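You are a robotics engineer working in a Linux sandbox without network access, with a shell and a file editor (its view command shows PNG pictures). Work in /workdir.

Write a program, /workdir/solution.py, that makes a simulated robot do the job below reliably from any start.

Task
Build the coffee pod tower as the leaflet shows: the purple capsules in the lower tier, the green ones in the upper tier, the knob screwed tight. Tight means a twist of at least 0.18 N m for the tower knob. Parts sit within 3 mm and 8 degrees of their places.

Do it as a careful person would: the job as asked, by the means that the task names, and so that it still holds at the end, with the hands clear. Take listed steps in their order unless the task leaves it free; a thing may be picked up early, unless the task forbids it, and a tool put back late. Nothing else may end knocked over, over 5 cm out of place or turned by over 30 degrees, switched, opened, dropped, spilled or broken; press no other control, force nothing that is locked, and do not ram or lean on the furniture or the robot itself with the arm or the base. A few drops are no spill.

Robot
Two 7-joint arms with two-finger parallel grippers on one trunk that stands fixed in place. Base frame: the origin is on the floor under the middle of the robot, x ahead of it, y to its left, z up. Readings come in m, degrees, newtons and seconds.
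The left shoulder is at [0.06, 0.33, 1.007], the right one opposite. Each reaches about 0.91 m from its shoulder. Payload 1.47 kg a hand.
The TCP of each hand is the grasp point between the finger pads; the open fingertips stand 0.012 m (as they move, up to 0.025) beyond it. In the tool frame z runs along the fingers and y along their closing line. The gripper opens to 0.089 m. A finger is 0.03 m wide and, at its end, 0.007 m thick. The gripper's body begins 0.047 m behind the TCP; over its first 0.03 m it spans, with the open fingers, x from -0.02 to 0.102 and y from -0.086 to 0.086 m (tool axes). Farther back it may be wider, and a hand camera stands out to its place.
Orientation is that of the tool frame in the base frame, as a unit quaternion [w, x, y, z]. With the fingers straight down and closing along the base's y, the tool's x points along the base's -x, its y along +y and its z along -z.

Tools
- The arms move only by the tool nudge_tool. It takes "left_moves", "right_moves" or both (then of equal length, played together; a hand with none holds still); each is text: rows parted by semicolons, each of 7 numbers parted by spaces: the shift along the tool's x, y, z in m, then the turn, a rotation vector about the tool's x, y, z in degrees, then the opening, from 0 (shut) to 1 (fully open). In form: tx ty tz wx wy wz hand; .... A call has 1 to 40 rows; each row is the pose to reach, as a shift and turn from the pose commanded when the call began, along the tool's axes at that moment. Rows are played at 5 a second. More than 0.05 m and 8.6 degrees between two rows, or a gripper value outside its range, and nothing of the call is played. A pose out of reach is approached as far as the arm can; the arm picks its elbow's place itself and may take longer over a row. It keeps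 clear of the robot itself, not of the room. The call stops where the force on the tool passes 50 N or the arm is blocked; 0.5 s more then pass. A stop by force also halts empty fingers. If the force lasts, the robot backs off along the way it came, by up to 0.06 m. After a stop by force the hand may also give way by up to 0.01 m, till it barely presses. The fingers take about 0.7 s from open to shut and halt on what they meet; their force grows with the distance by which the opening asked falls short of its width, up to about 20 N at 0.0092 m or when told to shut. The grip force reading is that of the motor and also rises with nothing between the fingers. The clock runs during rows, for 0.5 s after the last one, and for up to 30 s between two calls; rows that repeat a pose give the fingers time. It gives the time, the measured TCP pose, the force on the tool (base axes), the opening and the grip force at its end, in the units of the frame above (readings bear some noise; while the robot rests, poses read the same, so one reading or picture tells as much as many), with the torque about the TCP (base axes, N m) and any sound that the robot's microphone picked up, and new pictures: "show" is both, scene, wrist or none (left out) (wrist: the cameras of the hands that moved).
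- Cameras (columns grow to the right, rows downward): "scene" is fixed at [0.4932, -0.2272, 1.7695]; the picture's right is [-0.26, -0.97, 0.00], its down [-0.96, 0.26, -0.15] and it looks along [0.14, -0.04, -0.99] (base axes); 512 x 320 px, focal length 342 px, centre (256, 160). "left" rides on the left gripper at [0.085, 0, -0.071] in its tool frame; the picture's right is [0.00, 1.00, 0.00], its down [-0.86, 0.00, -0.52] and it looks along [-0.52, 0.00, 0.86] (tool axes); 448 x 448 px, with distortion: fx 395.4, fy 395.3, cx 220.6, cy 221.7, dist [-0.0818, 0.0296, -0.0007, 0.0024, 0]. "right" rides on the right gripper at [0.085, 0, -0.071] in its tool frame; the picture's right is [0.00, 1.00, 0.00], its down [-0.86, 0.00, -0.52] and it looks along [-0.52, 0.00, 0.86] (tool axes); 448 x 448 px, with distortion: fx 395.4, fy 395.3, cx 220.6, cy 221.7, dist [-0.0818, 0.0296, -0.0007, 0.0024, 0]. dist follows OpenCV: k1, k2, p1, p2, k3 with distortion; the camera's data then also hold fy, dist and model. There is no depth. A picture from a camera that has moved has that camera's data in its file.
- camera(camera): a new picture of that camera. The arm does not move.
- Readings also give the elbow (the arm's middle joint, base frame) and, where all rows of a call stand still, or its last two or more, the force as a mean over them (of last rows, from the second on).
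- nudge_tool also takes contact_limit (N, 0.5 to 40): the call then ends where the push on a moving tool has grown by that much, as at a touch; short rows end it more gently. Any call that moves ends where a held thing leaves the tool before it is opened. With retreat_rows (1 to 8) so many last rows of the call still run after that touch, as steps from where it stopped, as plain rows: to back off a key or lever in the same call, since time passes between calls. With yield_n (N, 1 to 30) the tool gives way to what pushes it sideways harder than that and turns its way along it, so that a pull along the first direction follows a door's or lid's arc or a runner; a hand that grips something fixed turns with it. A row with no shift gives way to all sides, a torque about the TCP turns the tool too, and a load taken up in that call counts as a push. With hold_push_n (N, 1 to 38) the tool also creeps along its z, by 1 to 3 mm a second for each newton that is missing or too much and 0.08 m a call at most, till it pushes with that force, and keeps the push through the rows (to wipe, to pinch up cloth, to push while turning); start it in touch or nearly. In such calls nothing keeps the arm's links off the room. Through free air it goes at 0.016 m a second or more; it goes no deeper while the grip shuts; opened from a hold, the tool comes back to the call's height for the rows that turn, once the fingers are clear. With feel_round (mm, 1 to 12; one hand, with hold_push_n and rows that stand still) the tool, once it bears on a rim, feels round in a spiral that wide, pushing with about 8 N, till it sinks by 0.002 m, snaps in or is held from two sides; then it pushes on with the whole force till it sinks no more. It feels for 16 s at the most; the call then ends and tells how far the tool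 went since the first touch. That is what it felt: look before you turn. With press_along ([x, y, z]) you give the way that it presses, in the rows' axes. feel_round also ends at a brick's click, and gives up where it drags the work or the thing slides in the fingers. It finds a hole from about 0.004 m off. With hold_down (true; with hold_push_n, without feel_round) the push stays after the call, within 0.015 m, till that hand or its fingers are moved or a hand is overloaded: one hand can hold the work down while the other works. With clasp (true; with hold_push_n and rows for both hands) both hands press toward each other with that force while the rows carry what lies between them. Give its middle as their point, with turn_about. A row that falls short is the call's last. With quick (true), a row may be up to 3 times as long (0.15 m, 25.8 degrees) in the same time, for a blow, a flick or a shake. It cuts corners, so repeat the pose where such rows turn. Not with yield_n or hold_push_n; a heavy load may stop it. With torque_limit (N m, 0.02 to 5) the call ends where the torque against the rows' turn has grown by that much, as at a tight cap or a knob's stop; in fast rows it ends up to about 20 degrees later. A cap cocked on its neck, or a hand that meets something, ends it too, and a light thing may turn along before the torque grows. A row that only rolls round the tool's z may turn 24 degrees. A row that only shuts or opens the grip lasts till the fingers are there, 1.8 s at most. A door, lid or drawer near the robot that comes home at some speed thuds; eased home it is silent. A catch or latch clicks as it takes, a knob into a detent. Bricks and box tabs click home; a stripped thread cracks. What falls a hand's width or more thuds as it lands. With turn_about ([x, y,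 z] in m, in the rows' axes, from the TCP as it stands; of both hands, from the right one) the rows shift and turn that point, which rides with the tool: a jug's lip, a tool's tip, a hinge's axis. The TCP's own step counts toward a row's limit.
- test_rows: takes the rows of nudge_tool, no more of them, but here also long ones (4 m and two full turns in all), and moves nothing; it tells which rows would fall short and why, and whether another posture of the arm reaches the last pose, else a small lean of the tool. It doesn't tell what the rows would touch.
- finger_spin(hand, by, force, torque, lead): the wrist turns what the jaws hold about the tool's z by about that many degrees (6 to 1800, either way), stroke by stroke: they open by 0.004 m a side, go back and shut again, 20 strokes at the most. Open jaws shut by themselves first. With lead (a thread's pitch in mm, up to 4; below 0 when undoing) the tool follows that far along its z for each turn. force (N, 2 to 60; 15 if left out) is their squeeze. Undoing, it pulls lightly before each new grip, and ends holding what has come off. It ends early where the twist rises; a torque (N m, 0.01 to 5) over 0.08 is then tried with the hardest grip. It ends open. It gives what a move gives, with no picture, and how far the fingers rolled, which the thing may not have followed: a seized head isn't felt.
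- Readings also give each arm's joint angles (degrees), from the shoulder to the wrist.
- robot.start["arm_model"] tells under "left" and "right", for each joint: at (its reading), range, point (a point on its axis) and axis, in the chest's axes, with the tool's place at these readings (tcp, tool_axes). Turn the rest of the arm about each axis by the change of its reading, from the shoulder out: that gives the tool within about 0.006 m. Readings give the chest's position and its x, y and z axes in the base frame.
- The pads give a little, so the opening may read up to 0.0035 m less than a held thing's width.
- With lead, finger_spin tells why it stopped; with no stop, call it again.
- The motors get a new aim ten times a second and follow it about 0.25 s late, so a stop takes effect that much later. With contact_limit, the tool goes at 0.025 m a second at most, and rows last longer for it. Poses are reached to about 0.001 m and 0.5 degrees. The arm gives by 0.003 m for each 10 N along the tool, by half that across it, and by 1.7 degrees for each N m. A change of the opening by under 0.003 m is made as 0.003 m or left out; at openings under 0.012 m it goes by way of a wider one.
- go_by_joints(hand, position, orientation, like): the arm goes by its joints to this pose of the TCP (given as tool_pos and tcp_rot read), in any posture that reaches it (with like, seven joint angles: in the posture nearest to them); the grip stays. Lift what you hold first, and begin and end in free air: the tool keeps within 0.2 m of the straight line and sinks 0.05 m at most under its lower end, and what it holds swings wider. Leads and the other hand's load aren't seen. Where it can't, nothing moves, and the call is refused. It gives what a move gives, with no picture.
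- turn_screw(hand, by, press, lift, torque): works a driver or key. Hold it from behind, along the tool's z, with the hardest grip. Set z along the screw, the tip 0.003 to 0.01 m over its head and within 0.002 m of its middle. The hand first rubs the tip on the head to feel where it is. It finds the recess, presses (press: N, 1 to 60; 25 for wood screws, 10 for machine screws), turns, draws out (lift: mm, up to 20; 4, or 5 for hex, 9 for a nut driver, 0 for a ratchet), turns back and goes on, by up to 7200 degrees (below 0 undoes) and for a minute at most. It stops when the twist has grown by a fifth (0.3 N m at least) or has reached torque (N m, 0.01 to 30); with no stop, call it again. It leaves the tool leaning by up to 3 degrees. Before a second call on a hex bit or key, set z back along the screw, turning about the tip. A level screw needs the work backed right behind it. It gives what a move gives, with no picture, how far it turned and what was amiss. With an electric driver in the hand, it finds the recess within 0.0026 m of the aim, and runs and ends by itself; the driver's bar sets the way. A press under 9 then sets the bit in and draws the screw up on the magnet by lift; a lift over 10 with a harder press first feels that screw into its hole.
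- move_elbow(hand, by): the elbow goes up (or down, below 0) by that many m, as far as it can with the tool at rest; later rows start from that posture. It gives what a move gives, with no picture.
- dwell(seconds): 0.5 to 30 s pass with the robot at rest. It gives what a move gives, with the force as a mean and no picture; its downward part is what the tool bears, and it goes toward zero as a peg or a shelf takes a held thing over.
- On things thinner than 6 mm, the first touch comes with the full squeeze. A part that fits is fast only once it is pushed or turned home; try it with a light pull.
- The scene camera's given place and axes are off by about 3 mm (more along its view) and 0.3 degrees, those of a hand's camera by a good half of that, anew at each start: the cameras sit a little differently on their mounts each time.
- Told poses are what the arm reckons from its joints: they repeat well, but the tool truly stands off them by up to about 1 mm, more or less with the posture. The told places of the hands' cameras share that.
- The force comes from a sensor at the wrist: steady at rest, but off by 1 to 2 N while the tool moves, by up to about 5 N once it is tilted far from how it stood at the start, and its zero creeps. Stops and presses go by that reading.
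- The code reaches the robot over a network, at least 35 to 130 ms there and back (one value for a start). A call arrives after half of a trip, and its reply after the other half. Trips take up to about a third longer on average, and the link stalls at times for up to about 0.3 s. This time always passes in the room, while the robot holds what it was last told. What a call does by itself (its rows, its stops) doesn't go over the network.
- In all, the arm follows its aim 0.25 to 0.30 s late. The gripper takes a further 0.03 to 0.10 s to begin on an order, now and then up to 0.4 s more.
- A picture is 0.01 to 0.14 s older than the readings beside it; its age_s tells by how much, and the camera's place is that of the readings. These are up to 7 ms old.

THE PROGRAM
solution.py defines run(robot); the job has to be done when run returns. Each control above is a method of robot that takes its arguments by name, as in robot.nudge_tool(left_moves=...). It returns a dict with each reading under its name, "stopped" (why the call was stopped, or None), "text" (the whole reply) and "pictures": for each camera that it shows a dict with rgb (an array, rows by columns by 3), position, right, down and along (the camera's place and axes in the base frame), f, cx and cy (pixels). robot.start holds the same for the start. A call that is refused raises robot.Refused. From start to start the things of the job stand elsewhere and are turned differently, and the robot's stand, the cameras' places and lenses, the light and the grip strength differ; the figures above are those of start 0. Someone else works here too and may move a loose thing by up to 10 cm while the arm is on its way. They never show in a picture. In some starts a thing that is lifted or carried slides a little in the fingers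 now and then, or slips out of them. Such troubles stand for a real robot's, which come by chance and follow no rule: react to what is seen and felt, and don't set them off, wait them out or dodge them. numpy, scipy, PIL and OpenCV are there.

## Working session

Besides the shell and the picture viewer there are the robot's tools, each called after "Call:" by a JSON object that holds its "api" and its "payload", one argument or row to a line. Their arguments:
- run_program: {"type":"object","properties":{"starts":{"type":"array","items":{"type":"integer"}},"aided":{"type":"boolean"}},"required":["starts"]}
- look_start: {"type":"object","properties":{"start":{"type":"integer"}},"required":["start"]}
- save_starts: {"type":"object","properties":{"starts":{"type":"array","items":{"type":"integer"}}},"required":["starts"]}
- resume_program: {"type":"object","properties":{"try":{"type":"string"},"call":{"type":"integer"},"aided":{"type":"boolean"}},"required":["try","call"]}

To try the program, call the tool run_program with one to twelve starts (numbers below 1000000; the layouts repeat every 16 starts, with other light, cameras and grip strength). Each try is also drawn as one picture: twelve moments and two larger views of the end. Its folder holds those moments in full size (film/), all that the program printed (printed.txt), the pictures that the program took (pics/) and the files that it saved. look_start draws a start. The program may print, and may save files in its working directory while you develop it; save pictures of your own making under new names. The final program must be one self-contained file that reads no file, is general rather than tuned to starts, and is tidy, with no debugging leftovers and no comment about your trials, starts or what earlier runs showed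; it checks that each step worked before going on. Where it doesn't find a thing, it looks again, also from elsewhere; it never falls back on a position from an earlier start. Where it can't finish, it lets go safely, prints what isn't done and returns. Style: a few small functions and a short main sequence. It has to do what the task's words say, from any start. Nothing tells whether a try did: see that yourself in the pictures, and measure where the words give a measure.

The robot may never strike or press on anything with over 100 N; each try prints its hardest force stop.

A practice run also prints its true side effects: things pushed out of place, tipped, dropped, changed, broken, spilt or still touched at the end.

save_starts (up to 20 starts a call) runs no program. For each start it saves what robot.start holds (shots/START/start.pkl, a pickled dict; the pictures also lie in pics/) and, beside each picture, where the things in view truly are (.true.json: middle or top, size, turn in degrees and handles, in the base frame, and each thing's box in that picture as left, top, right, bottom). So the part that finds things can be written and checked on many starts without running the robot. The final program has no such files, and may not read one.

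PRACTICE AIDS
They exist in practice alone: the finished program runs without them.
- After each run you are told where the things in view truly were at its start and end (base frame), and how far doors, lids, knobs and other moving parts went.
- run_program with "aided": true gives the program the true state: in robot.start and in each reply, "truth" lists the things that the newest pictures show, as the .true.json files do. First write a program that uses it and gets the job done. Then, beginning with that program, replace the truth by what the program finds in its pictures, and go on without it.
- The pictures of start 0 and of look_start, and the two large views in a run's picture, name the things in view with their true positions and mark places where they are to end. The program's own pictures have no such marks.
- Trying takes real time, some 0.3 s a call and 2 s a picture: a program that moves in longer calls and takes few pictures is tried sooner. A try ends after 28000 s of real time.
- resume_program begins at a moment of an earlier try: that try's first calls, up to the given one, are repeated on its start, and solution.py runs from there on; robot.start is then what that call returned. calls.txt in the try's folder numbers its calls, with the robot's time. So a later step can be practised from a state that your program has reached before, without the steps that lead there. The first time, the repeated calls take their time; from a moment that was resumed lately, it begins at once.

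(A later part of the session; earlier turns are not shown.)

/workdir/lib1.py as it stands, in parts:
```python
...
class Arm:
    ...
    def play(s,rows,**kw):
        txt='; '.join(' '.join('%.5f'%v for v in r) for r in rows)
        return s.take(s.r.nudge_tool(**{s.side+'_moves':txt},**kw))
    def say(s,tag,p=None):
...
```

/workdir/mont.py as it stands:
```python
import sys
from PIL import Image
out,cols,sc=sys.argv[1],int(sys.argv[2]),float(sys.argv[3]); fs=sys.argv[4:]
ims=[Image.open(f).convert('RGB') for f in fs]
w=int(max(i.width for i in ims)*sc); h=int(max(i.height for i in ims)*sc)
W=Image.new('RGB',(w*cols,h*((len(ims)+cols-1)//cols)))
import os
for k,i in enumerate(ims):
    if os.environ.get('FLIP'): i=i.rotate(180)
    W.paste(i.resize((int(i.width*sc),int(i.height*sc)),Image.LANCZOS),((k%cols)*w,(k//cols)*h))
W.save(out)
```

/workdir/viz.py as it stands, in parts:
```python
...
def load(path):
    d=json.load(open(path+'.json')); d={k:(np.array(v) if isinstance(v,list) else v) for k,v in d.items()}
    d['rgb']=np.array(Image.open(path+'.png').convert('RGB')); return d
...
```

```bash
mkdir -p /workdir/src && cd /workdir && cat > src/a_head.py <<'EOF'
"""Builds the coffee pod tower. Lengths are in metres, angles in degrees.

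A hand pose is (x, y, z, yaw, lean): yaw is the side to which its camera stands out, and lean
swings the fingers from straight down toward that side. A part's pose is a 4 x 4 matrix whose
origin is the middle of the face that the part stands on.
"""
from dataclasses import dataclass

import cv2
import numpy as np
from scipy import ndimage
from scipy.spatial.transform import Rotation

TABLE = 0.74
TRAVEL = 0.94
FULL_OPENING = 0.089
UP = np.array([0.0, 0.0, 1.0])
RISE = np.array([0.0, 0.0, 1.0, 0.0, 0.0])


class Failed(Exception):
    """A step did not work."""


# ---------------------------------------------------------------- geometry

def rotation(vector):
    vector = np.radians(vector)
    return Rotation.from_rotvec(vector.reshape(-1, 3)).as_matrix().reshape(*vector.shape, 3)


def rotation_vector(matrix):
    vector = Rotation.from_matrix(matrix.reshape(-1, 3, 3)).as_rotvec(degrees=True)
    return vector.reshape(matrix.shape[:-1])


def frame(position=(0, 0, 0), turn=(0, 0, 0)):
    position, turn = np.broadcast_arrays(position, turn)
    pose = np.zeros((*position.shape[:-1], 4, 4))
    pose[..., :3, :3], pose[..., :3, 3], pose[..., 3, 3] = rotation(turn), position, 1
    return pose


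def moved(pose, points):
    return points @ np.swapaxes(pose[..., :3, :3], -1, -2) + pose[..., None, :3, 3]


def tool_frame(hand):
    hand = np.asarray(hand, float)
    return (frame(hand[..., :3], hand[..., 3:4] * UP) @ frame(turn=(180, 0, 0))
            @ frame(turn=hand[..., 4:5] * (0, 1, 0)))


def heading(vector):
    return np.degrees(np.arctan2(vector[..., 1], vector[..., 0]))


def wrap(angle, period=360):
    return (angle + period / 2) % period - period / 2


def distance(a, b):
    return np.linalg.norm(a[..., :2, 3] - b[..., :2, 3], axis=-1)


def steps(start, corners, stride=0.04, turn=8.0):
    """Hand poses along straight lines through the corners."""
    path = []
    for end in corners:
        change = end - start
        count = max(np.linalg.norm(change[..., :3], axis=-1).max() / stride,
                    np.linalg.norm(change[..., 3:], axis=-1).max() / turn)
        if count > 1e-6:
            path += [start + change * k / np.ceil(count) for k in range(1, int(np.ceil(count)) + 1)]
        start = end
    return path

EOF
cat > src/c_arm.py <<'EOF'

# ---------------------------------------------------------------- the arms

class Arm:
    def __init__(self, robot, side):
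        self.robot, self.side = robot, side
        self.outward = 1 if side == "left" else -1
        self.model = {key: np.array(value) for key, value in robot.start["arm_model"][side].items()}
        self.chest = np.array(robot.start["chest position"])
        self.shoulder = self.chest + self.model["point"][0]
        self.mount = np.eye(4)
        self.read(robot.start)
        self.opening = self.width

    def read(self, reply):
        w, x, y, z = reply[f"{self.side}_tcp_rot"]
        self.tool = frame(reply[f"{self.side}_tool_pos"], Rotation.from_quat([x, y, z, w]).as_rotvec(degrees=True))
        self.width = reply[f"{self.side}_width"]
        self.joints = np.array(reply[f"{self.side}_joint angles"])
        position = self.tool[:3, 3]
        rough_yaw = heading(position - self.shoulder) + self.outward * self.joints[6]
        yaw = rough_yaw + wrap(heading(self.tool[:3, 1]) + 90 - rough_yaw)
        self.hand = np.array([*position, yaw, np.degrees(np.arctan2(self.tool[2, 0], -self.tool[2, 2]))])
        return reply

    def call(self, control, **arguments):
        return self.read(getattr(self.robot, control)(**arguments))

    def play(self, path, **options):
        shifts = np.linalg.inv(self.tool) @ tool_frame(path)
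        rows = np.c_[shifts[:, :3, 3], rotation_vector(shifts[:, :3, :3]),
                     np.full(len(path), min(self.opening / FULL_OPENING, 1))]
        text = "; ".join(" ".join(f"{value:.5f}" for value in row) for row in rows)
        return self.call("nudge_tool", **{f"{self.side}_moves": text}, **options)["stopped"]

    def move(self, *corners, stride=0.04, **options):
        """Goes through the corners; returns why it was stopped, or None."""
        path = np.array(steps(self.hand, corners, stride) + [corners[-1]])
        while len(path):
            within = np.abs(path[:40, 3:] - self.hand[3:]).sum(axis=1) < 165
            count = int(np.cumprod(within).sum())
            stopped = self.play(path[:count], **options)
            if stopped:
                return stopped
            if np.linalg.norm((self.hand - path[count - 1]) / (0.008, 0.008, 0.008, 4, 4)) > 1:
                raise Failed(f"the {self.side} hand fell short of its pose")
            path = path[count:]
        return None

    def grip(self, opening):
        self.opening = opening
        self.play([self.hand])

    def links(self, joints):
        """The tool's frame, and a point on each joint's axis with that axis."""
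        turned = frame(np.broadcast_to(self.chest, (*joints.shape[:-1], 3)))
        points, axes = [], []
        for k, (point, axis) in enumerate(zip(self.model["point"], self.model["axis"])):
            points.append(turned[..., :3, :3] @ point + turned[..., :3, 3])
            axes.append(turned[..., :3, :3] @ axis)
            turn = (joints[..., k:k + 1] - self.model["at"][k]) * axis
            turned = turned @ frame(point, turn) @ frame(-point)
        tool = turned @ frame(self.model["tcp"], rotation_vector(self.model["tool_axes"].T))
        return tool, np.stack(points, -2), np.stack(axes, -2)

    def predict(self, joints, path):
        """The joint angles along a path: the arm makes the least joint motion that gets there."""
        history = []
        for hand in path:
            tool, points, axes = self.links(joints)
            goal = tool_frame(hand)
            turn = rotation_vector(goal[..., :3, :3] @ np.swapaxes(tool[..., :3, :3], -1, -2))
            error = np.concatenate([goal[..., :3, 3] - tool[..., :3, 3], np.radians(turn)], -1)
            effect = np.concatenate([np.cross(axes, tool[..., None, :3, 3] - points), axes], -1)
            square = np.swapaxes(effect, -1, -2) @ effect + 1e-4 * np.eye(6)
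            joints = joints + np.degrees(effect @ np.linalg.solve(square, error[..., None]))[..., 0]
            history.append(joints)
        return np.array(history)

    def settle_elbow(self, swing=32):
        """Keeps the elbow swung toward the robot's middle, where it is clear of walls."""
        shoulder, elbow, wrist = self.links(self.joints)[1][[0, 3, 4]]
        axis = (wrist - shoulder) / np.linalg.norm(wrist - shoulder)
        inward = np.cross(axis, UP) * self.outward
        level = np.linalg.norm(inward)
        across, above = (elbow - shoulder) @ np.array([inward, UP - axis * axis[2]]).T / level
        now = np.degrees(np.arctan2(across, above))
        if now > 0 and abs(now - swing) > 10:
            by = level * (np.hypot(across, above) * np.cos(np.radians(swing)) - above)
            if abs(by) > 0.01:
                self.call("move_elbow", hand=self.side, by=float(by))
        return now
EOF
cat > t.py <<'EOF'
import pickle,types,time
exec(open('src/a_head.py').read()); exec(open('src/c_arm.py').read())
np.set_printoptions(precision=3,suppress=True,linewidth=200)
for s in (0,4,7,10):
    d=pickle.load(open(f'shots/{s}/start.pkl','rb'))
    A=Arm(types.SimpleNamespace(start=d),'right'); A.call=lambda *a,**k:print('   elbow',k)
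    print(A.hand,np.abs(A.links(A.joints)[0]-A.tool).max(),np.abs(tool_frame(A.hand)-A.tool).max(), A.settle_elbow())
    h=A.hand
    for c in [(0.42,-0.25,1.1,-180,0),(0.38,-0.27,1.1,-60,40),(0.58,-0.27,1.1,-40,45),(0.62,-0.2,1.1,-30,40),(0.58,-0.02,1.1,-15,31),(0.38,-0.02,1.1,0,31),(0.38,-0.2,1.1,0,31)]:
        c=np.array(c); H=A.predict(A.joints,steps(h,[c])+[c]); h=c; A.joints=H[-1]; P=A.links(H)[1]
        print('  ',np.round(H[-1]),'miny',P[:,3:,1].min(0),'minJ6 %.0f'%H[:,5].min(),'swing %.0f'%A.settle_elbow(500*0+32))
L=Arm(types.SimpleNamespace(start=d),'left'); print(L.hand,np.abs(L.links(L.joints)[0]-L.tool).max(),L.model['range'].tolist())
EOF
python3 t.py | grep -v elbow
```

```text
[   0.465   -0.445    1.053 -180.       0.115] 0.0008432202871096989 0.0019999960000078782 14.53709046818434
   [-53. -36.  46. 114.  25.  92. 168.] miny [-0.253 -0.381 -0.381 -0.413] minJ6 80 swing 39
   [-16. -46.  37. 135. -13.  73.  77.] miny [-0.25  -0.237 -0.237 -0.251] minJ6 73 swing 41
   [-33. -15.  47. 120. -35.  48.  74.] miny [-0.276 -0.206 -0.206 -0.203] minJ6 48 swing 13
   [-31.  -0.  54. 107. -40.  53.  72.] miny [-0.309 -0.195 -0.195 -0.186] minJ6 49 swing 0
   [-12.  18.  62.  90. -46.  70.  73.] miny [-0.315 -0.15  -0.15  -0.122] minJ6 56 swing -19
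   [ -9. -38.  49. 126.  10.  56.  36.] miny [-0.308 -0.08  -0.08  -0.034] minJ6 47 swing 39
   [ -0. -53.  21. 145.  10.  56.  14.] miny [-0.311 -0.218 -0.218 -0.2  ] minJ6 55 swing 32
[   0.403   -0.314    1.047 -179.771    0.115] 0.0022368540059015023 0.0019959880240719785 33.06292284702851
   [-50. -34.  45. 115.  23.  91. 170.] miny [-0.206 -0.271 -0.271 -0.292] minJ6 86 swing 36
   [-14. -45.  36. 135. -14.  73.  79.] miny [-0.258 -0.239 -0.239 -0.251] minJ6 73 swing 39
   [-29. -14.  44. 120. -36.  49.  75.] miny [-0.282 -0.207 -0.207 -0.203] minJ6 48 swing 12
   [-27.  -0.  50. 107. -39.  53.  72.] miny [-0.309 -0.195 -0.195 -0.185] minJ6 50 swing 0
   [-10.  17.  59.  90. -44.  69.  72.] miny [-0.311 -0.15  -0.15  -0.122] minJ6 56 swing -17
   [ -5. -36.  47. 126.   7.  55.  39.] miny [-0.304 -0.071 -0.071 -0.023] minJ6 50 swing 36
   [  3. -52.  19. 145.   7.  56.  16.] miny [-0.323 -0.221 -0.221 -0.2  ] minJ6 55 swing 29
[   0.436   -0.47     1.033 -180.      -0.   ] 0.0012174079190422776 1.2246467991473535e-16 25.583911061722166
   [-66. -44.  50. 113.  33.  97. 160.] miny [-0.204 -0.388 -0.388 -0.433] minJ6 80 swing 53
   [-23. -51.  41. 136.  -7.  72.  72.] miny [-0.219 -0.227 -0.227 -0.251] minJ6 72 swing 49
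   [-45. -20.  57. 120. -26.  45.  69.] miny [-0.248 -0.201 -0.201 -0.204] minJ6 45 swing 20
   [-51.  -1.  73. 107. -39.  53.  71.] miny [-0.308 -0.19  -0.19  -0.186] minJ6 46 swing 1
   [-18.  23.  72.  89. -53.  74.  76.] miny [-0.336 -0.152 -0.152 -0.123] minJ6 56 swing -27
   [-74.  29. 142. 122. -49.  74.  80.] miny [-0.492 -0.224 -0.224 -0.159] minJ6 62 swing -25
   [-90.  63. 149. 140. -56.  87.  69.] miny [-0.57  -0.271 -0.271 -0.2  ] minJ6 77 swing -59
[   0.313   -0.451    1.046 -180.      -0.   ] 0.0008659728187774305 1.2246467991473535e-16 26.06003869374693
   [-55. -37.  47. 114.  26.  92. 167.] miny [-0.187 -0.369 -0.369 -0.416] minJ6 86 swing 41
   [-17. -47.  38. 135. -12.  73.  77.] miny [-0.245 -0.235 -0.235 -0.251] minJ6 73 swing 42
   [-34. -15.  48. 120. -34.  48.  73.] miny [-0.273 -0.206 -0.206 -0.204] minJ6 47 swing 14
   [-33.  -0.  56. 107. -39.  53.  71.] miny [-0.309 -0.194 -0.194 -0.186] minJ6 49 swing 0
   [-13.  19.  63.  90. -47.  71.  74.] miny [-0.317 -0.15  -0.15  -0.122] minJ6 56 swing -20
   [-10. -39.  50. 126.  12.  56.  35.] miny [-0.31  -0.097 -0.097 -0.051] minJ6 45 swing 41
   [ -2. -54.  22. 145.  11.  56.  13.] miny [-0.304 -0.217 -0.217 -0.2  ] minJ6 56 swing 34
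[   0.318   -0.039    1.143 -179.885   -0.115] 0.0010064053418500818 [[-175.0, 175.0], [-116.0, 118.0], [-175.0, 175.0], [-3.0, 181.0], [-175.0, 175.0], [-95.0, 178.0], [-175.0, 175.0]]
```

```bash
cd /workdir && python3 - <<'EOF'
s=open('src/c_arm.py').read()
a=s.index('    def move(self'); b=s.index('    def grip(self')
s=s[:a]+'''    def move(self, *corners, stride=0.04):
        """Goes through free air, in stretches over which the elbow stays swung inward."""
        path = np.array(steps(self.hand, corners, stride) + [corners[-1]])
        while len(path):
            swing, _, drop = self.elbow(self.links(self.joints)[1])
            if swing > 0 and abs(swing - SWING) > 10 and abs(drop) > 0.01:
                self.call("move_elbow", hand=self.side, by=-float(drop))
            swings = self.elbow(self.links(self.predict(self.joints, path[:40]))[1])[0]
            fine = (abs(swings - SWING) < 20) & (abs(path[:40, 3:] - self.hand[3:]).sum(axis=1) < 165)
            count = max(int(np.cumprod(fine).sum()), min(2, len(path)))
            stopped = self.play(path[:count])
            if stopped or np.linalg.norm((self.hand - path[count - 1]) / (0.008, 0.008, 0.008, 4, 4)) > 1:
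                raise Failed(stopped or f"the {self.side} hand fell short of its pose")
            path = path[count:]

'''+s[b:]
a=s.index('    def predict(self')
s=s[:a]+'''    def elbow(self, points):
        """The elbow's swing toward the robot's middle, its shift per radian, and its drop to SWING."""
        shoulder, elbow, wrist = points[..., 0, :], points[..., 3, :], points[..., 4, :]
        axis = unit(wrist - shoulder)
        inward = unit(np.cross(axis, UP)) * self.outward
        upward = unit(UP - axis * axis[..., 2:])
        across, above = (((elbow - shoulder) * way).sum(-1) for way in (inward, upward))
        drop = upward[..., 2] * (above - np.hypot(across, above) * np.cos(np.radians(SWING)))
        return np.degrees(np.arctan2(across, above)), inward * above[..., None] - upward * across[..., None], drop

    def predict(self, joints, path, keep_swing=False):
        """The joint angles along a path: the arm makes the least joint motion that gets there."""
        history = []
        for hand in path:
            tool, points, axes = self.links(joints)
            goal = tool_frame(hand)
            turn = rotation_vector(goal[..., :3, :3] @ np.swapaxes(tool[..., :3, :3], -1, -2))
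            error = np.concatenate([goal[..., :3, 3] - tool[..., :3, 3], np.radians(turn)], -1)
            effect = np.concatenate([np.cross(axes, tool[..., None, :3, 3] - points), axes], -1)
            if keep_swing:
                swing, shift, _ = self.elbow(points)
                along = (np.cross(axes, points[..., 3:4, :] - points) * unit(shift)[..., None, :]).sum(-1)
                effect = np.concatenate([effect, (along * (np.arange(7) < 3))[..., None]], -1)
                missing = np.radians(SWING - swing) * np.linalg.norm(shift, axis=-1)
                error = np.concatenate([error, missing[..., None] / 2], -1)
            square = np.swapaxes(effect, -1, -2) @ effect + 1e-4 * np.eye(effect.shape[-1])
            joints = joints + np.degrees(effect @ np.linalg.solve(square, error[..., None]))[..., 0]
            history.append(joints)
        return np.array(history)
'''
open('src/c_arm.py','w').write(s)
s=open('src/a_head.py').read()
s=s.replace('FULL_OPENING = 0.089\n','FULL_OPENING = 0.089\nSWING = 38\n').replace('def heading(','''def unit(vector):
    return vector / (np.linalg.norm(vector, axis=-1, keepdims=True) + 1e-12)


def heading(''')
open('src/a_head.py','w').write(s)
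EOF
cat > fake.py <<'EOF'
# kinematic stand-in for the robot, for offline checks of the motion code
import pickle,numpy as np
from scipy.spatial.transform import Rotation
class Fake:
    def __init__(s,G,start):
        s.G=G; s.start=pickle.load(open(f'/workdir/shots/{start}/start.pkl','rb')); s.rep=dict(s.start); s.rep['stopped']=None
        s.arms={k:G['Arm'](s,k) for k in('left','right')}; s.hist={'left':[],'right':[]}; s.calls=[]
    def put(s,side,q,w=None):
        A=s.arms[side]; T=A.links(q)[0]; x,y,z,ww=Rotation.from_matrix(T[:3,:3]).as_quat()
        s.rep=dict(s.rep); s.rep.update({side+'_tool_pos':T[:3,3],side+'_tcp_rot':[ww,x,y,z],side+'_joint angles':q})
        if w is not None: s.rep[side+'_width']=w
        A.read(s.rep); return s.rep
    def nudge_tool(s,**k):
        side='left' if 'left_moves' in k else 'right'; A=s.arms[side]; G=s.G
        rows=np.array([r.split() for r in k[side+'_moves'].split(';')],float); T=A.tool@G['frame'](rows[:,:3],rows[:,3:6])
        H=np.c_[T[:,:3,3],G['heading'](T[:,:3,1])+90,np.degrees(np.arctan2(T[:,2,0],-T[:,2,2]))]
        Q=A.predict(A.joints,np.repeat(H,2,0)); s.hist[side]+=list(Q); s.calls.append(('nudge',len(rows)))
        return s.put(side,Q[-1],rows[-1,6]*0.089)
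    def move_elbow(s,hand,by):
        A=s.arms[hand]; Q=A.predict(A.joints,[A.hand]*12,True); s.hist[hand]+=list(Q); s.calls.append(('elbow',by)); return s.put(hand,Q[-1])
EOF
cat > t.py <<'EOF'
from fake import *
G={}; exec(open('src/a_head.py').read()+open('src/c_arm.py').read(),G)
np.set_printoptions(precision=3,suppress=True,linewidth=200)
for s in (4,7):
    R=Fake(G,s); A=G['Arm'](R,'right')
    for c in [(0.42,-0.25,1.1,-180,0),(0.38,-0.27,1.1,-60,40),(0.58,-0.27,1.1,-40,45),(0.62,-0.2,1.1,-30,40),(0.58,-0.02,1.1,-15,31),(0.38,-0.02,1.1,0,31),(0.38,-0.2,1.1,0,31),(0.72,-0.28,0.94,-86,0),(0.72,-0.28,0.94,94,0),(0.79,-0.46,0.94,-10,30),(0.79,-0.46,0.78,-10,30),(0.79,-0.46,0.94,-10,30),(0.32,-0.26,0.94,0,0),(0.32,-0.26,0.78,0,0),(0.33,0.08,0.94,50,0),(0.33,0.08,0.78,50,0),(0.6,-0.2,0.94,0,0)]:
        R.hist['right']=[]; R.calls=[]; A.move(np.array(c)); H=np.array(R.hist['right']); P=A.links(H)[1]
        print('  ',np.round(H[-1]),'miny',P[:,3:5,1].min(0),'minJ6 %.0f'%H[:,5].min(),'swing %.0f'%A.elbow(P[-1])[0],[(a[0],round(b,2)) for a,b in R.calls])
EOF
python3 t.py
```

```text
   [-50. -34.  45. 115.  23.  91. 170.] miny [-0.206 -0.271] minJ6 86 swing 36 [('n', 4)]
   [-14. -45.  36. 135. -14.  73.  79.] miny [-0.258 -0.239] minJ6 73 swing 39 [('n', 17)]
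   [-55. -27.  63. 121. -16.  43.  61.] miny [-0.263 -0.193] minJ6 42 swing 29 [('n', 4), ('e', -0.03), ('n', 3)]
   [-74. -30.  82. 109.   3.  44.  44.] miny [-0.237 -0.182] minJ6 43 swing 35 [('n', 2), ('e', -0.03), ('n', 2)]
   [-78. -29. 100.  93.   9.  58.  41.] miny [-0.184 -0.122] minJ6 47 swing 34 [('n', 6)]
   [-10. -39.  50. 126.  12.  56.  35.] miny [-0.263 -0.066] minJ6 54 swing 41 [('n', 7)]
   [ -2. -54.  22. 145.  11.  56.  13.] miny [-0.304 -0.217] minJ6 56 swing 34 [('n', 6)]
   [-148.  -53.  125.   59.   41.   85.   73.] miny [-0.284 -0.265] minJ6 54 swing 43 [('n', 4), ('e', -0.03), ('n', 9)]
   [-151.  -50.  133.   60.   35.   83. -105.] miny [-0.268 -0.273] minJ6 79 swing 36 [('n', 21), ('e', -0.01), ('n', 3)]
   [-151.  -53.  120.   79.   61.   47.  -31.] miny [-0.279 -0.396] minJ6 47 swing 45 [('n', 15)]
   [-156.  -65.  132.   80.   74.   33.  -40.] miny [-0.251 -0.388] minJ6 33 swing 42 [('n', 5)]
   [-151.  -53.  120.   79.   61.   47.  -31.] miny [-0.25  -0.391] minJ6 35 swing 44 [('n', 6)]
   [-43. -61.  47. 153.  40.  82. -23.] miny [-0.232 -0.378] minJ6 46 swing 57 [('n', 14)]
   [-34. -23.  60. 167.  40.  32. -13.] miny [-0.241 -0.244] minJ6 32 swing 20 [('e', 0.05), ('n', 6)]
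   [-49. -38.  91. 112.  40.  72. -22.] miny [-0.198 -0.232] minJ6 37 swing 41 [('e', -0.04), ('n', 11)]
   [-62. -47. 113. 120.  56.  54. -31.] miny [-0.152  0.045] minJ6 54 swing 42 [('n', 6)]
   [-109.  -46.  100.   96.   46.   78.  -16.] miny [-0.14  -0.181] minJ6 55 swing 49 [('n', 12)]
   [-59. -39.  49. 114.  28.  94. 164.] miny [-0.209 -0.42 ] minJ6 79 swing 45 [('e', -0.02), ('n', 4), ('e', 0.04), ('n', 3)]
   [-19. -48.  39. 136. -10.  72.  75.] miny [-0.236 -0.232] minJ6 72 swing 45 [('n', 17)]
   [-58. -30.  65. 121. -10.  42.  57.] miny [-0.25  -0.192] minJ6 42 swing 33 [('n', 4), ('e', -0.03), ('n', 2)]
   [-71. -19.  84. 109. -14.  45.  55.] miny [-0.23  -0.179] minJ6 43 swing 22 [('n', 4)]
   [-78. -31.  98.  93.  11.  58.  39.] miny [-0.201 -0.151] minJ6 44 swing 36 [('e', -0.03), ('n', 6)]
   [-12. -40.  51. 126.  14.  56.  33.] miny [-0.258 -0.065] minJ6 54 swing 42 [('n', 6)]
   [ -3. -54.  23. 145.  13.  57.  12.] miny [-0.298 -0.215] minJ6 56 swing 36 [('n', 6)]
   [-148.  -53.  125.   59.   41.   85.   73.] miny [-0.278 -0.266] minJ6 54 swing 43 [('n', 4), ('e', -0.03), ('n', 9)]
   [-151.  -50.  133.   60.   35.   83. -105.] miny [-0.268 -0.273] minJ6 79 swing 36 [('n', 21), ('e', -0.01), ('n', 3)]
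   [-151.  -53.  120.   79.   61.   47.  -31.] miny [-0.279 -0.396] minJ6 47 swing 45 [('n', 15)]
   [-156.  -65.  132.   80.   74.   33.  -40.] miny [-0.252 -0.388] minJ6 33 swing 42 [('n', 5)]
   [-151.  -53.  120.   79.   61.   47.  -31.] miny [-0.25  -0.391] minJ6 35 swing 44 [('n', 6)]
   [-43. -61.  47. 153.  40.  81. -23.] miny [-0.232 -0.378] minJ6 46 swing 56 [('n', 14)]
   [-34. -23.  60. 167.  40.  32. -13.] miny [-0.241 -0.244] minJ6 32 swing 20 [('e', 0.05), ('n', 6)]
   [-49. -38.  91. 112.  40.  72. -22.] miny [-0.198 -0.232] minJ6 37 swing 42 [('e', -0.04), ('n', 11)]
   [-62. -47. 113. 120.  56.  54. -31.] miny [-0.152  0.045] minJ6 54 swing 42 [('n', 6)]
   [-109.  -46.  100.   96.   46.   78.  -16.] miny [-0.14  -0.181] minJ6 55 swing 49 [('n', 12)]
```

```bash
cd /workdir && df -h . | tail -1 && python3 - <<'EOF'
s=open('src/c_arm.py').read()
s=s.replace("fine = (abs(swings - SWING) < 20) & (abs(path[:40, 3:] - self.hand[3:]).sum(axis=1) < 165)","fine = (abs(swings - SWING) < 20) | (swing <= 0)\n            fine &= abs(path[:40, 3:] - self.hand[3:]).sum(axis=1) < 165")
open('src/c_arm.py','w').write(s)
EOF
cat > src/z_dev.py <<'EOF'

# ---- dev harness
import pickle as _pk, time as _time, traceback as _tb
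np.set_printoptions(precision=4, suppress=True, linewidth=250)
_LOG = []
def log(*a):
    _LOG.append(' '.join(str(x) for x in a))
def _strip(r):
    r = dict(r); r['pictures'] = {k: {a: b for a, b in p.items() if a != 'rgb'} for k, p in (r.get('pictures') or {}).items()}
    return r
class _Proxy:
    def __init__(s, r): s._r = r; s.start = r.start; s.Refused = r.Refused; s.calls = [('start', {}, _strip(r.start))]
    def __getattr__(s, name):
        def f(**k):
            r = getattr(s._r, name)(**k); s.calls.append((name, k, _strip(r)))
            side = k.get('hand') or k.get('camera') or ('left' if 'left_moves' in k else 'right')
            if name == 'camera': log('#%d' % (len(s.calls) - 1), 'camera', side); return r
            opt = {a: (len(b.split(';')) if 'moves' in a else np.round(b, 3).tolist() if not isinstance(b, str) else b) for a, b in k.items()}
            note = [l for l in r['text'].split('\n') if not l.startswith(('left_', 'right_', 't:', 'chest', 'right joints', 'left joints'))]
            log('#%d' % (len(s.calls) - 1), name[:5], *opt.values(), 't', r['t'], r[side + '_tool_pos'], np.round(r[side + '_joint angles']).astype(int).tolist(), 'ey', r[side + '_elbow'][1], 'F', r[side + '_wrist_force'][2], 'w', r[side + '_width'], note or '')
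            return r
        return f
_run = run
def run(robot):
    p = _Proxy(robot); t0 = _time.time()
    try: _run(p)
    except Exception:
        log(_tb.format_exc()); raise
    finally:
        log('real time', _time.time() - t0)
        _pk.dump(p.calls, open('calls.pkl', 'wb')); open('log.txt', 'w').write('\n'.join(_LOG) + '\n')
EOF
cat > src/e10.py <<'EOF'
def run(robot):
    L=Arm(robot,'left'); A=Arm(robot,'right')
    L.move(np.array([0.40,0.42,1.08,0,0]))
    A.move(np.array([0.42,-0.25,1.1,*A.hand[3:]]))
    T=[]
    for c in [(0.36,-0.27,1.1,-60,40),(0.58,-0.27,1.1,-40,45),(0.62,-0.15,1.1,0,40),(0.58,0.0,1.1,10,35),(0.36,0.0,1.1,20,31),(0.36,-0.18,1.1,0,31)]:
        A.move(np.array(c)); T+=[t for t in robot.camera(camera='right')['truth'] if 'base' in t['name']]
    B=T[0]['centre'][:2]; az=np.degrees(np.arctan2(B[1]+0.33,B[0]-0.06))
    for z,yaw,lean in [(0.92,-90,0),(0.94,0,5),(0.92,90,0),(0.92,60,25)]:
        A.move(np.array([*B,z,az+yaw,lean])); robot.camera(camera='right')
EOF
cat src/a_head.py src/c_arm.py src/e10.py src/z_dev.py > solution.py
```

```text
/dev/vda        252G  1.6G   80G   2% /
```

Call:
{"api": "run_program", "payload": {
  "starts": [2,4],
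  "aided": true
}}

```text
start 2: the program ran to its end; ended at 49 s after 37 calls; force stops 0; side effects: none; picture: runs/011_start2/film.png
truly, at the start (base frame, m): pod tower base middle [0.553, -0.211, 0.799], turned 92.0 degrees; pod tier middle [0.535, -0.052, 0.755], turned 76.0 degrees; purple coffee capsule middle [0.392, -0.01, 0.762], turned -68.0 degrees; purple coffee capsule middle [0.426, -0.312, 0.762], turned -33.0 degrees; purple coffee capsule middle [0.329, 0.084, 0.762], turned -149.0 degrees; purple coffee capsule middle [0.369, -0.42, 0.762], turned -105.0 degrees; pod tier middle [0.617, -0.4, 0.755], turned -156.0 degrees; green coffee capsule middle [0.439, -0.222, 0.762], turned 47.0 degrees; green coffee capsule middle [0.391, -0.093, 0.762], turned -110.0 degrees; green coffee capsule middle [0.663, -0.206, 0.762], turned -46.0 degrees; green coffee capsule middle [0.331, -0.201, 0.762], turned -59.0 degrees; spacer sleeve middle [0.647, -0.12, 0.756], turned -96.0 degrees; tower knob middle [0.47, -0.445, 0.755], turned 6.0 degrees; label middle [0.51, 0.115, 0.815], turned -90.0 degrees; label feeder middle [0.546, 0.115, 0.777], turned -90.0 degrees; mailer right inner wall middle [0.453, 0.232, 0.741], turned to 0.0 degrees (shut 90.0, open 0.0)
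truly, at the end (base frame, m): pod tower base middle [0.553, -0.211, 0.799], turned 92.0 degrees; pod tier middle [0.535, -0.052, 0.755], turned 76.0 degrees; purple coffee capsule middle [0.392, -0.01, 0.762], turned -68.0 degrees; purple coffee capsule middle [0.426, -0.312, 0.762], turned -33.0 degrees; purple coffee capsule middle [0.329, 0.084, 0.762], turned -149.0 degrees; pod tier middle [0.617, -0.4, 0.755], turned -156.0 degrees; green coffee capsule middle [0.439, -0.222, 0.762], turned 47.0 degrees; green coffee capsule middle [0.391, -0.093, 0.762], turned -110.0 degrees; green coffee capsule middle [0.663, -0.206, 0.762], turned -46.0 degrees; spacer sleeve middle [0.647, -0.12, 0.756], turned -96.0 degrees; pod tower leaflet middle [0.842, -0.286, 0.873], turned -93.0 degrees; label middle [0.51, 0.115, 0.815], turned -90.0 degrees; label feeder middle [0.546, 0.115, 0.777], turned -90.0 degrees; mailer right inner wall middle [0.453, 0.232, 0.741], turned to 0.0 degrees (shut 90.0, open 0.0)
truly, parts that move: mailer right inner wall turns from 90 (shut) to 0 (open) degrees: 0 at the start, 0 to 0 on the way, 0 at the end; mailer right wall top turns from 90 (shut) to 0 (open) degrees: 0 at the start, 0 to 0 on the way, 0 at the end; mailer right back ear turns from 90 (shut) to 0 (open) degrees: 0 at the start, 0 to 0 on the way, 0 at the end; mailer right front ear turns from 90 (shut) to 0 (open) degrees: -0 at the start, -0 to -0 on the way, -0 at the end; mailer right outer wall turns from 90 (shut) to 0 (open) degrees: 0 at the start, 0 to 0 on the way, 0 at the end

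start 4: the program ran to its end; ended at 44 s after 34 calls; force stops 0; side effects: none; picture: runs/011_start4/film.png
truly, at the start (base frame, m): pod tower base middle [0.693, -0.181, 0.799], turned 11.0 degrees; pod tier middle [0.609, 0.006, 0.755], turned 6.0 degrees; purple coffee capsule middle [0.481, 0.105, 0.762], turned -90.0 degrees; purple coffee capsule middle [0.481, -0.297, 0.762], turned 75.0 degrees; purple coffee capsule middle [0.454, -0.191, 0.762], turned 56.0 degrees; purple coffee capsule middle [0.514, -0.41, 0.762], turned 14.0 degrees; pod tier middle [0.662, -0.364, 0.755], turned -114.0 degrees; green coffee capsule middle [0.345, -0.239, 0.762], turned -102.0 degrees; green coffee capsule middle [0.372, 0.062, 0.762], turned 120.0 degrees; green coffee capsule middle [0.358, -0.128, 0.762], turned -122.0 degrees; green coffee capsule middle [0.37, -0.385, 0.762], turned 70.0 degrees; spacer sleeve middle [0.453, -0.388, 0.756], turned -90.0 degrees; tower knob middle [0.423, -0.043, 0.755], turned -39.0 degrees; label middle [0.561, 0.165, 0.815], turned -90.0 degrees; label feeder middle [0.596, 0.165, 0.777], turned -90.0 degrees; mailer right inner wall middle [0.503, 0.282, 0.741], turned to 0.0 degrees (shut 90.0, open 0.0)
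truly, at the end (base frame, m): pod tower base middle [0.693, -0.181, 0.799], turned 11.0 degrees; pod tier middle [0.609, 0.006, 0.755], turned 6.0 degrees; purple coffee capsule middle [0.481, -0.297, 0.762], turned 75.0 degrees; purple coffee capsule middle [0.454, -0.191, 0.762], turned 56.0 degrees; purple coffee capsule middle [0.514, -0.41, 0.762], turned 14.0 degrees; pod tier middle [0.662, -0.364, 0.755], turned -114.0 degrees; green coffee capsule middle [0.345, -0.239, 0.762], turned -102.0 degrees; green coffee capsule middle [0.372, 0.062, 0.762], turned 120.0 degrees; green coffee capsule middle [0.358, -0.128, 0.762], turned -122.0 degrees; green coffee capsule middle [0.37, -0.385, 0.762], turned 70.0 degrees; spacer sleeve middle [0.453, -0.388, 0.756], turned -90.0 degrees; tower knob middle [0.423, -0.043, 0.755], turned -39.0 degrees; pod tower leaflet middle [0.909, -0.148, 0.873], turned -99.0 degrees; mailer right inner wall middle [0.503, 0.282, 0.741], turned to 0.0 degrees (shut 90.0, open 0.0); label middle [0.561, 0.165, 0.815], turned -90.0 degrees; label feeder middle [0.596, 0.165, 0.777], turned -90.0 degrees
truly, parts that move: mailer right inner wall turns from 90 (shut) to 0 (open) degrees: 0 at the start, 0 to 0 on the way, 0 at the end; mailer right outer wall turns from 90 (shut) to 0 (open) degrees: 0 at the start, 0 to 0 on the way, 0 at the end; mailer right wall top turns from 90 (shut) to 0 (open) degrees: 0 at the start, 0 to 0 on the way, 0 at the end
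```

```bash
cd /workdir && cat runs/011_start4/log.txt | cut -c1-170; python3 mont.py v/a.png 5 0.85 runs/011_start4/pics/0[0-9][0-9]_right.png
```

```text
#1 nudge 21 t 4.8 [0.4165, 0.3912, 1.0759] [-24, -23, 11, 121, 4, 82, -30] ey 0.294 F -0.7 w 0.0889 
#2 move_ left -0.034 t 6.3 [0.4169, 0.3911, 1.0767] [-72, -37, 45, 120, 25, 88, -50] ey 0.181 F -0.4 w 0.0889 
#3 nudge 3 t 7.5 [0.3997, 0.4202, 1.0803] [-77, -39, 44, 121, 26, 90, -41] ey 0.172 F 0.0 w 0.0889 
#4 nudge 4 t 8.9 [0.42, -0.2504, 1.1003] [-52, -35, 46, 114, 24, 91, 169] ey -0.1998 F -0.3 w 0.0889 
#5 nudge 17 t 12.9 [0.3596, -0.2696, 1.0998] [-11, -49, 35, 137, -13, 75, 78] ey -0.2629 F 0.3 w 0.0889 
#6 camera right
#7 nudge 4 t 14.4 [0.507, -0.2703, 1.0991] [-22, -26, 39, 127, -27, 56, 75] ey -0.2641 F 0.3 w 0.0889 
#8 move_ right -0.028 t 15.6 [0.5072, -0.2702, 1.1] [-40, -36, 52, 128, -10, 52, 63] ey -0.2041 F 0.3 w 0.0889 
#9 nudge 3 t 16.7 [0.5796, -0.2701, 1.1007] [-52, -25, 61, 121, -19, 43, 64] ey -0.223 F 0.5 w 0.0889 
#10 camera right
#11 move_ right -0.021 t 17.9 [0.5797, -0.27, 1.1001] [-60, -33, 66, 122, -5, 41, 54] ey -0.1831 F 0.3 w 0.0889 
#12 nudge 4 t 19.4 [0.6067, -0.1899, 1.101] [-50, -19, 64, 120, -6, 32, 36] ey -0.2432 F 0.2 w 0.0889 
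#13 move_ right -0.03 t 20.6 [0.6067, -0.1894, 1.1008] [-62, -32, 72, 119, 19, 34, 18] ey -0.183 F 0.1 w 0.0889 
#14 nudge 3 t 21.8 [0.6197, -0.1506, 1.0995] [-62, -22, 76, 116, 16, 31, 9] ey -0.222 F 0.0 w 0.0889 
#15 camera right
#16 move_ right -0.024 t 23.0 [0.6199, -0.1508, 1.0997] [-69, -32, 77, 114, 35, 36, -4] ey -0.174 F 0.0 w 0.0889 
#17 nudge 5 t 24.7 [0.579, 0.0004, 1.0996] [-69, -36, 87, 102, 34, 46, 2] ey -0.154 F 0.2 w 0.0889 
#18 camera right
#19 nudge 7 t 26.7 [0.3605, 0.0005, 1.0999] [-19, -52, 52, 128, 39, 59, -1] ey -0.222 F -0.1 w 0.0889 
#20 camera right
#21 move_ right 0.048 t 28.0 [0.3601, 0.0004, 1.0997] [-2, -39, 44, 130, 19, 51, 14] ey -0.2889 F -0.1 w 0.0889 
#22 nudge 6 t 29.8 [0.3596, -0.1807, 1.1] [-3, -58, 26, 145, 15, 60, 14] ey -0.296 F -0.1 w 0.0889 
#23 camera right
#24 nudge 4 t 31.2 [0.4812, -0.18, 1.036] [-32, -26, 50, 126, 7, 57, 43] ey -0.2439 F 0.3 w 0.0889 
#25 move_ right -0.024 t 32.3 [0.4811, -0.1802, 1.0352] [-45, -35, 59, 126, 20, 59, 33] ey -0.194 F 0.6 w 0.0889 
#26 nudge 8 t 34.5 [0.6926, -0.1824, 0.9194] [-134, -53, 121, 67, 43, 82, 70] ey -0.183 F 0.1 w 0.0889 
#27 camera right
#28 nudge 13 t 37.7 [0.693, -0.1803, 0.9402] [-135, -42, 133, 76, 32, 70, -17] ey -0.2021 F -0.2 w 0.0889 
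#29 camera right
#30 nudge 13 t 40.9 [0.693, -0.1808, 0.9206] [-146, -44, 146, 68, 24, 75, -102] ey -0.223 F 0.0 w 0.0889 
#31 camera right
#32 move_ right -0.015 t 42.1 [0.6929, -0.1811, 0.9202] [-139, -48, 133, 68, 33, 78, -106] ey -0.2021 F -0.1 w 0.0889 
#33 nudge 6 t 43.9 [0.6932, -0.1813, 0.9201] [-142, -39, 135, 85, 56, 68, -95] ey -0.2261 F -0.2 w 0.0889 
#34 camera right
real time 65.62124371528625
```

View /workdir/v/a.png

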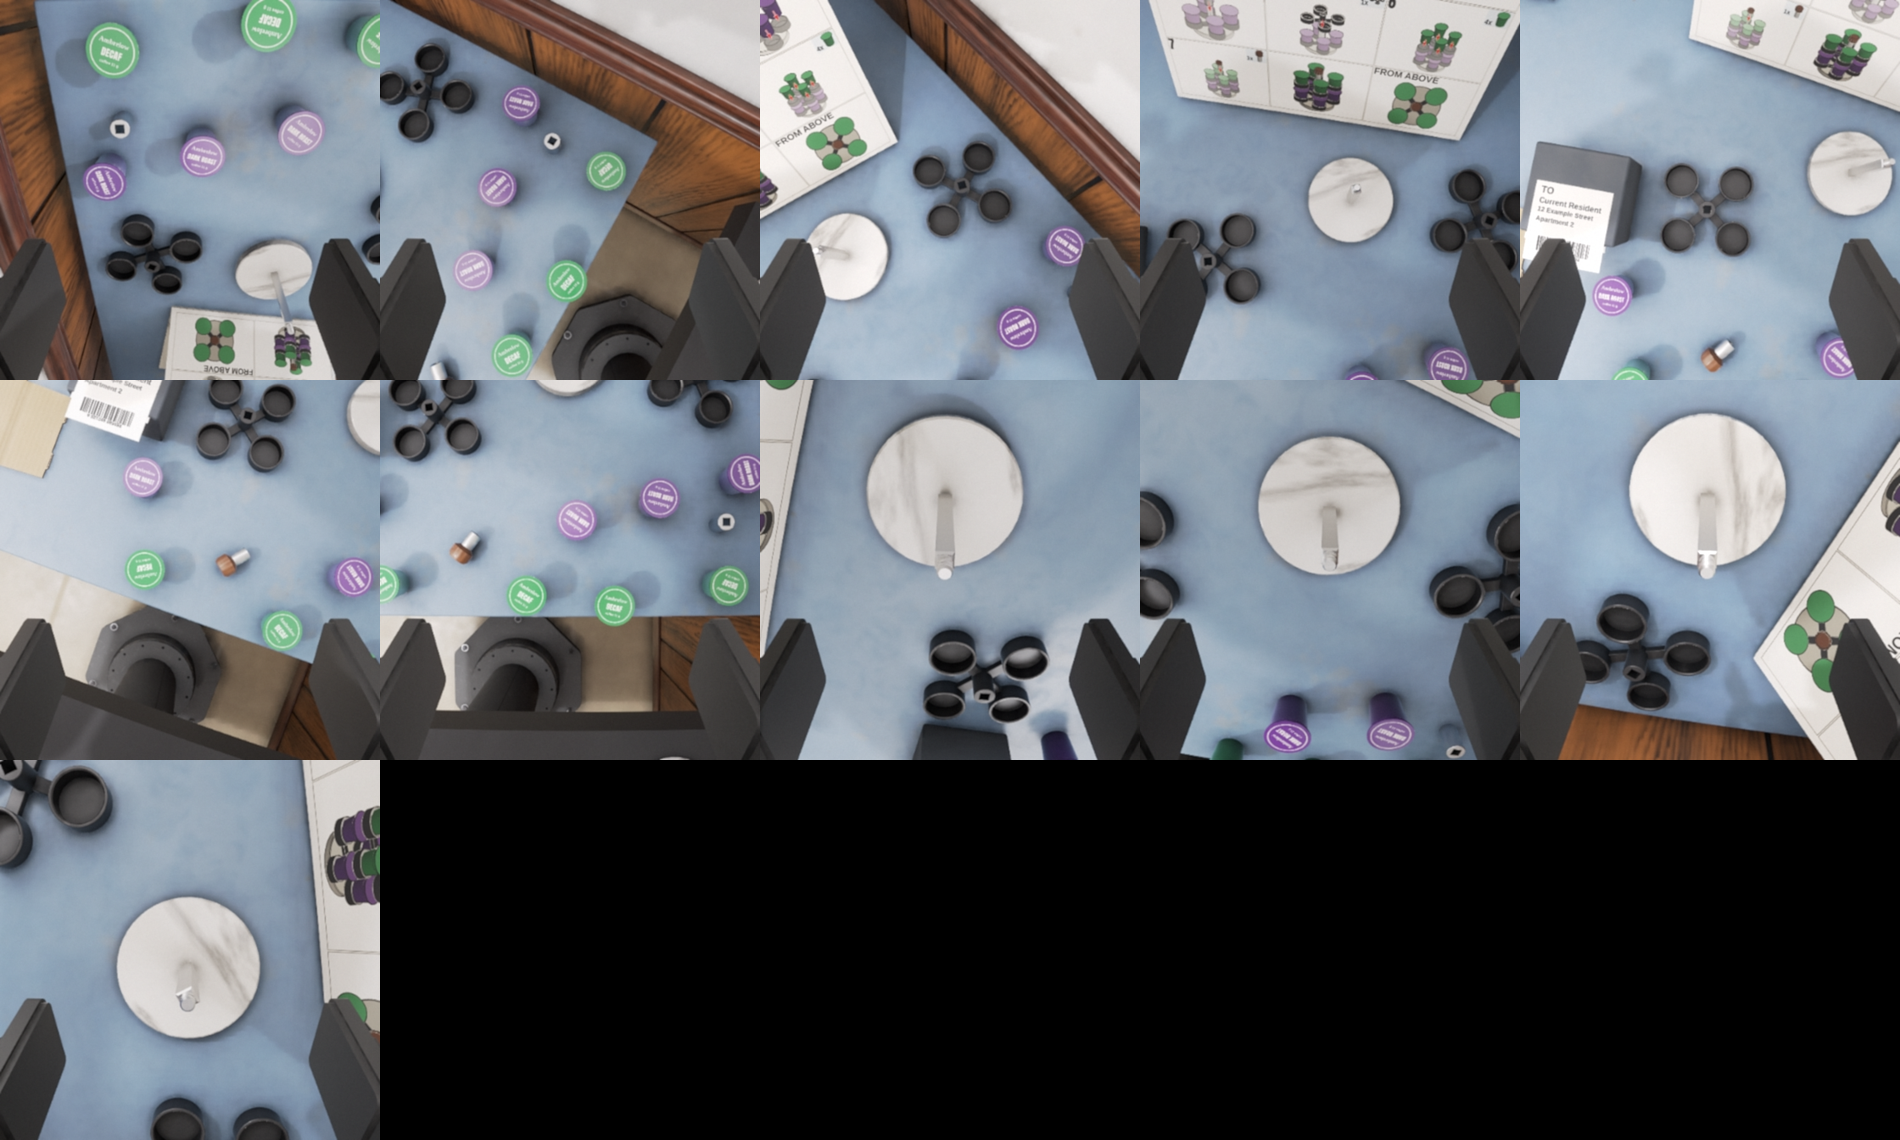

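```bash
cd /workdir && python3 mont.py v/a.png 8 0.55 $(for s in $(seq 0 15); do echo shots/$s/pics/000_right.png shots/$s/pics/000_left.png; done)
```

```text
(no output)
```

View /workdir/v/a.png

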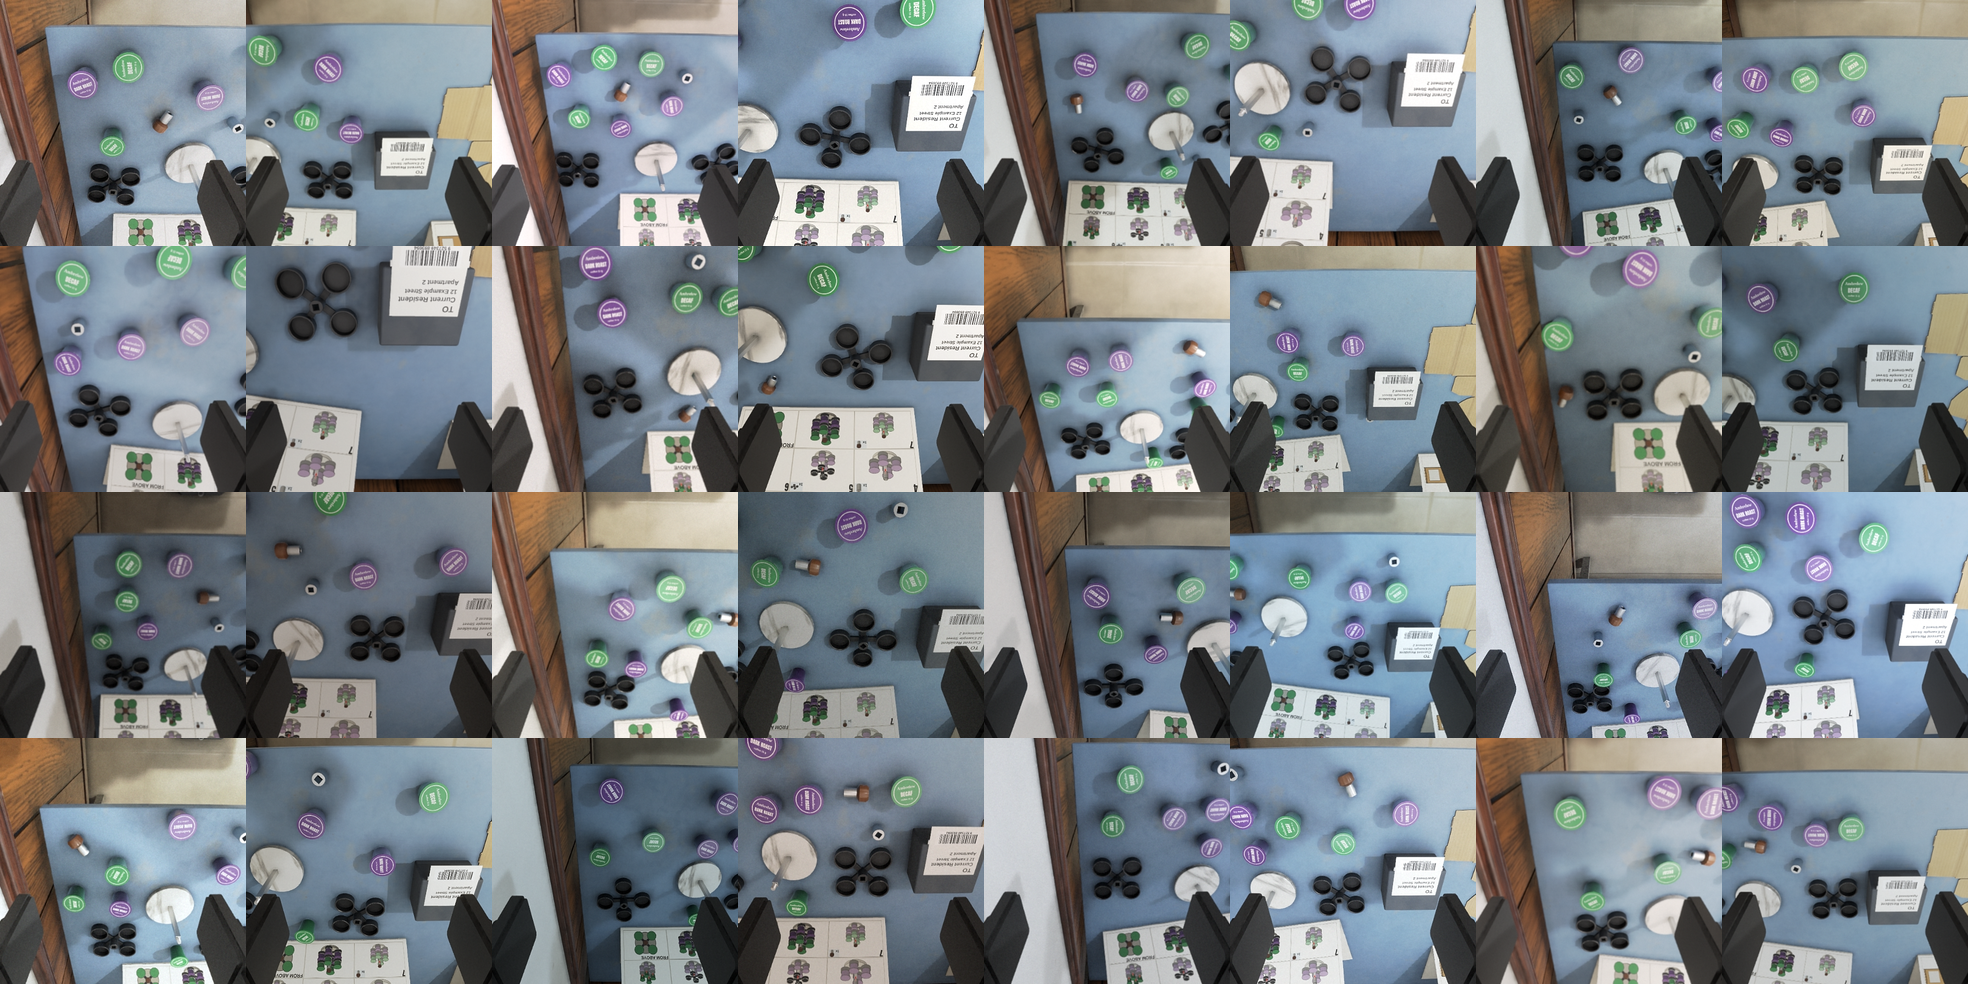

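```bash
cd /workdir && sed -i 's/\[(0.92,-90,0),(0.94,0,5),(0.92,90,0),(0.92,60,25)\]/[(0.89,-100,0),(0.89,-35,0),(0.89,30,0),(0.89,95,0)]/; s/        A.move(np.array(\[\*B,z,az+yaw,lean\]))/        A.move(*[np.array([*B,zz,az+yaw,lean]) for zz in ([0.94,z] if yaw==-100 else [z])])/' src/e10.py && cat src/a_head.py src/c_arm.py src/e10.py src/z_dev.py > solution.py && tail -4 src/e10.py
```

```text
        A.move(np.array(c)); T+=[t for t in robot.camera(camera='right')['truth'] if 'base' in t['name']]
    B=T[0]['centre'][:2]; az=np.degrees(np.arctan2(B[1]+0.33,B[0]-0.06))
    for z,yaw,lean in [(0.89,-100,0),(0.89,-35,0),(0.89,30,0),(0.89,95,0)]:
        A.move(*[np.array([*B,zz,az+yaw,lean]) for zz in ([0.94,z] if yaw==-100 else [z])]); robot.camera(camera='right')
```

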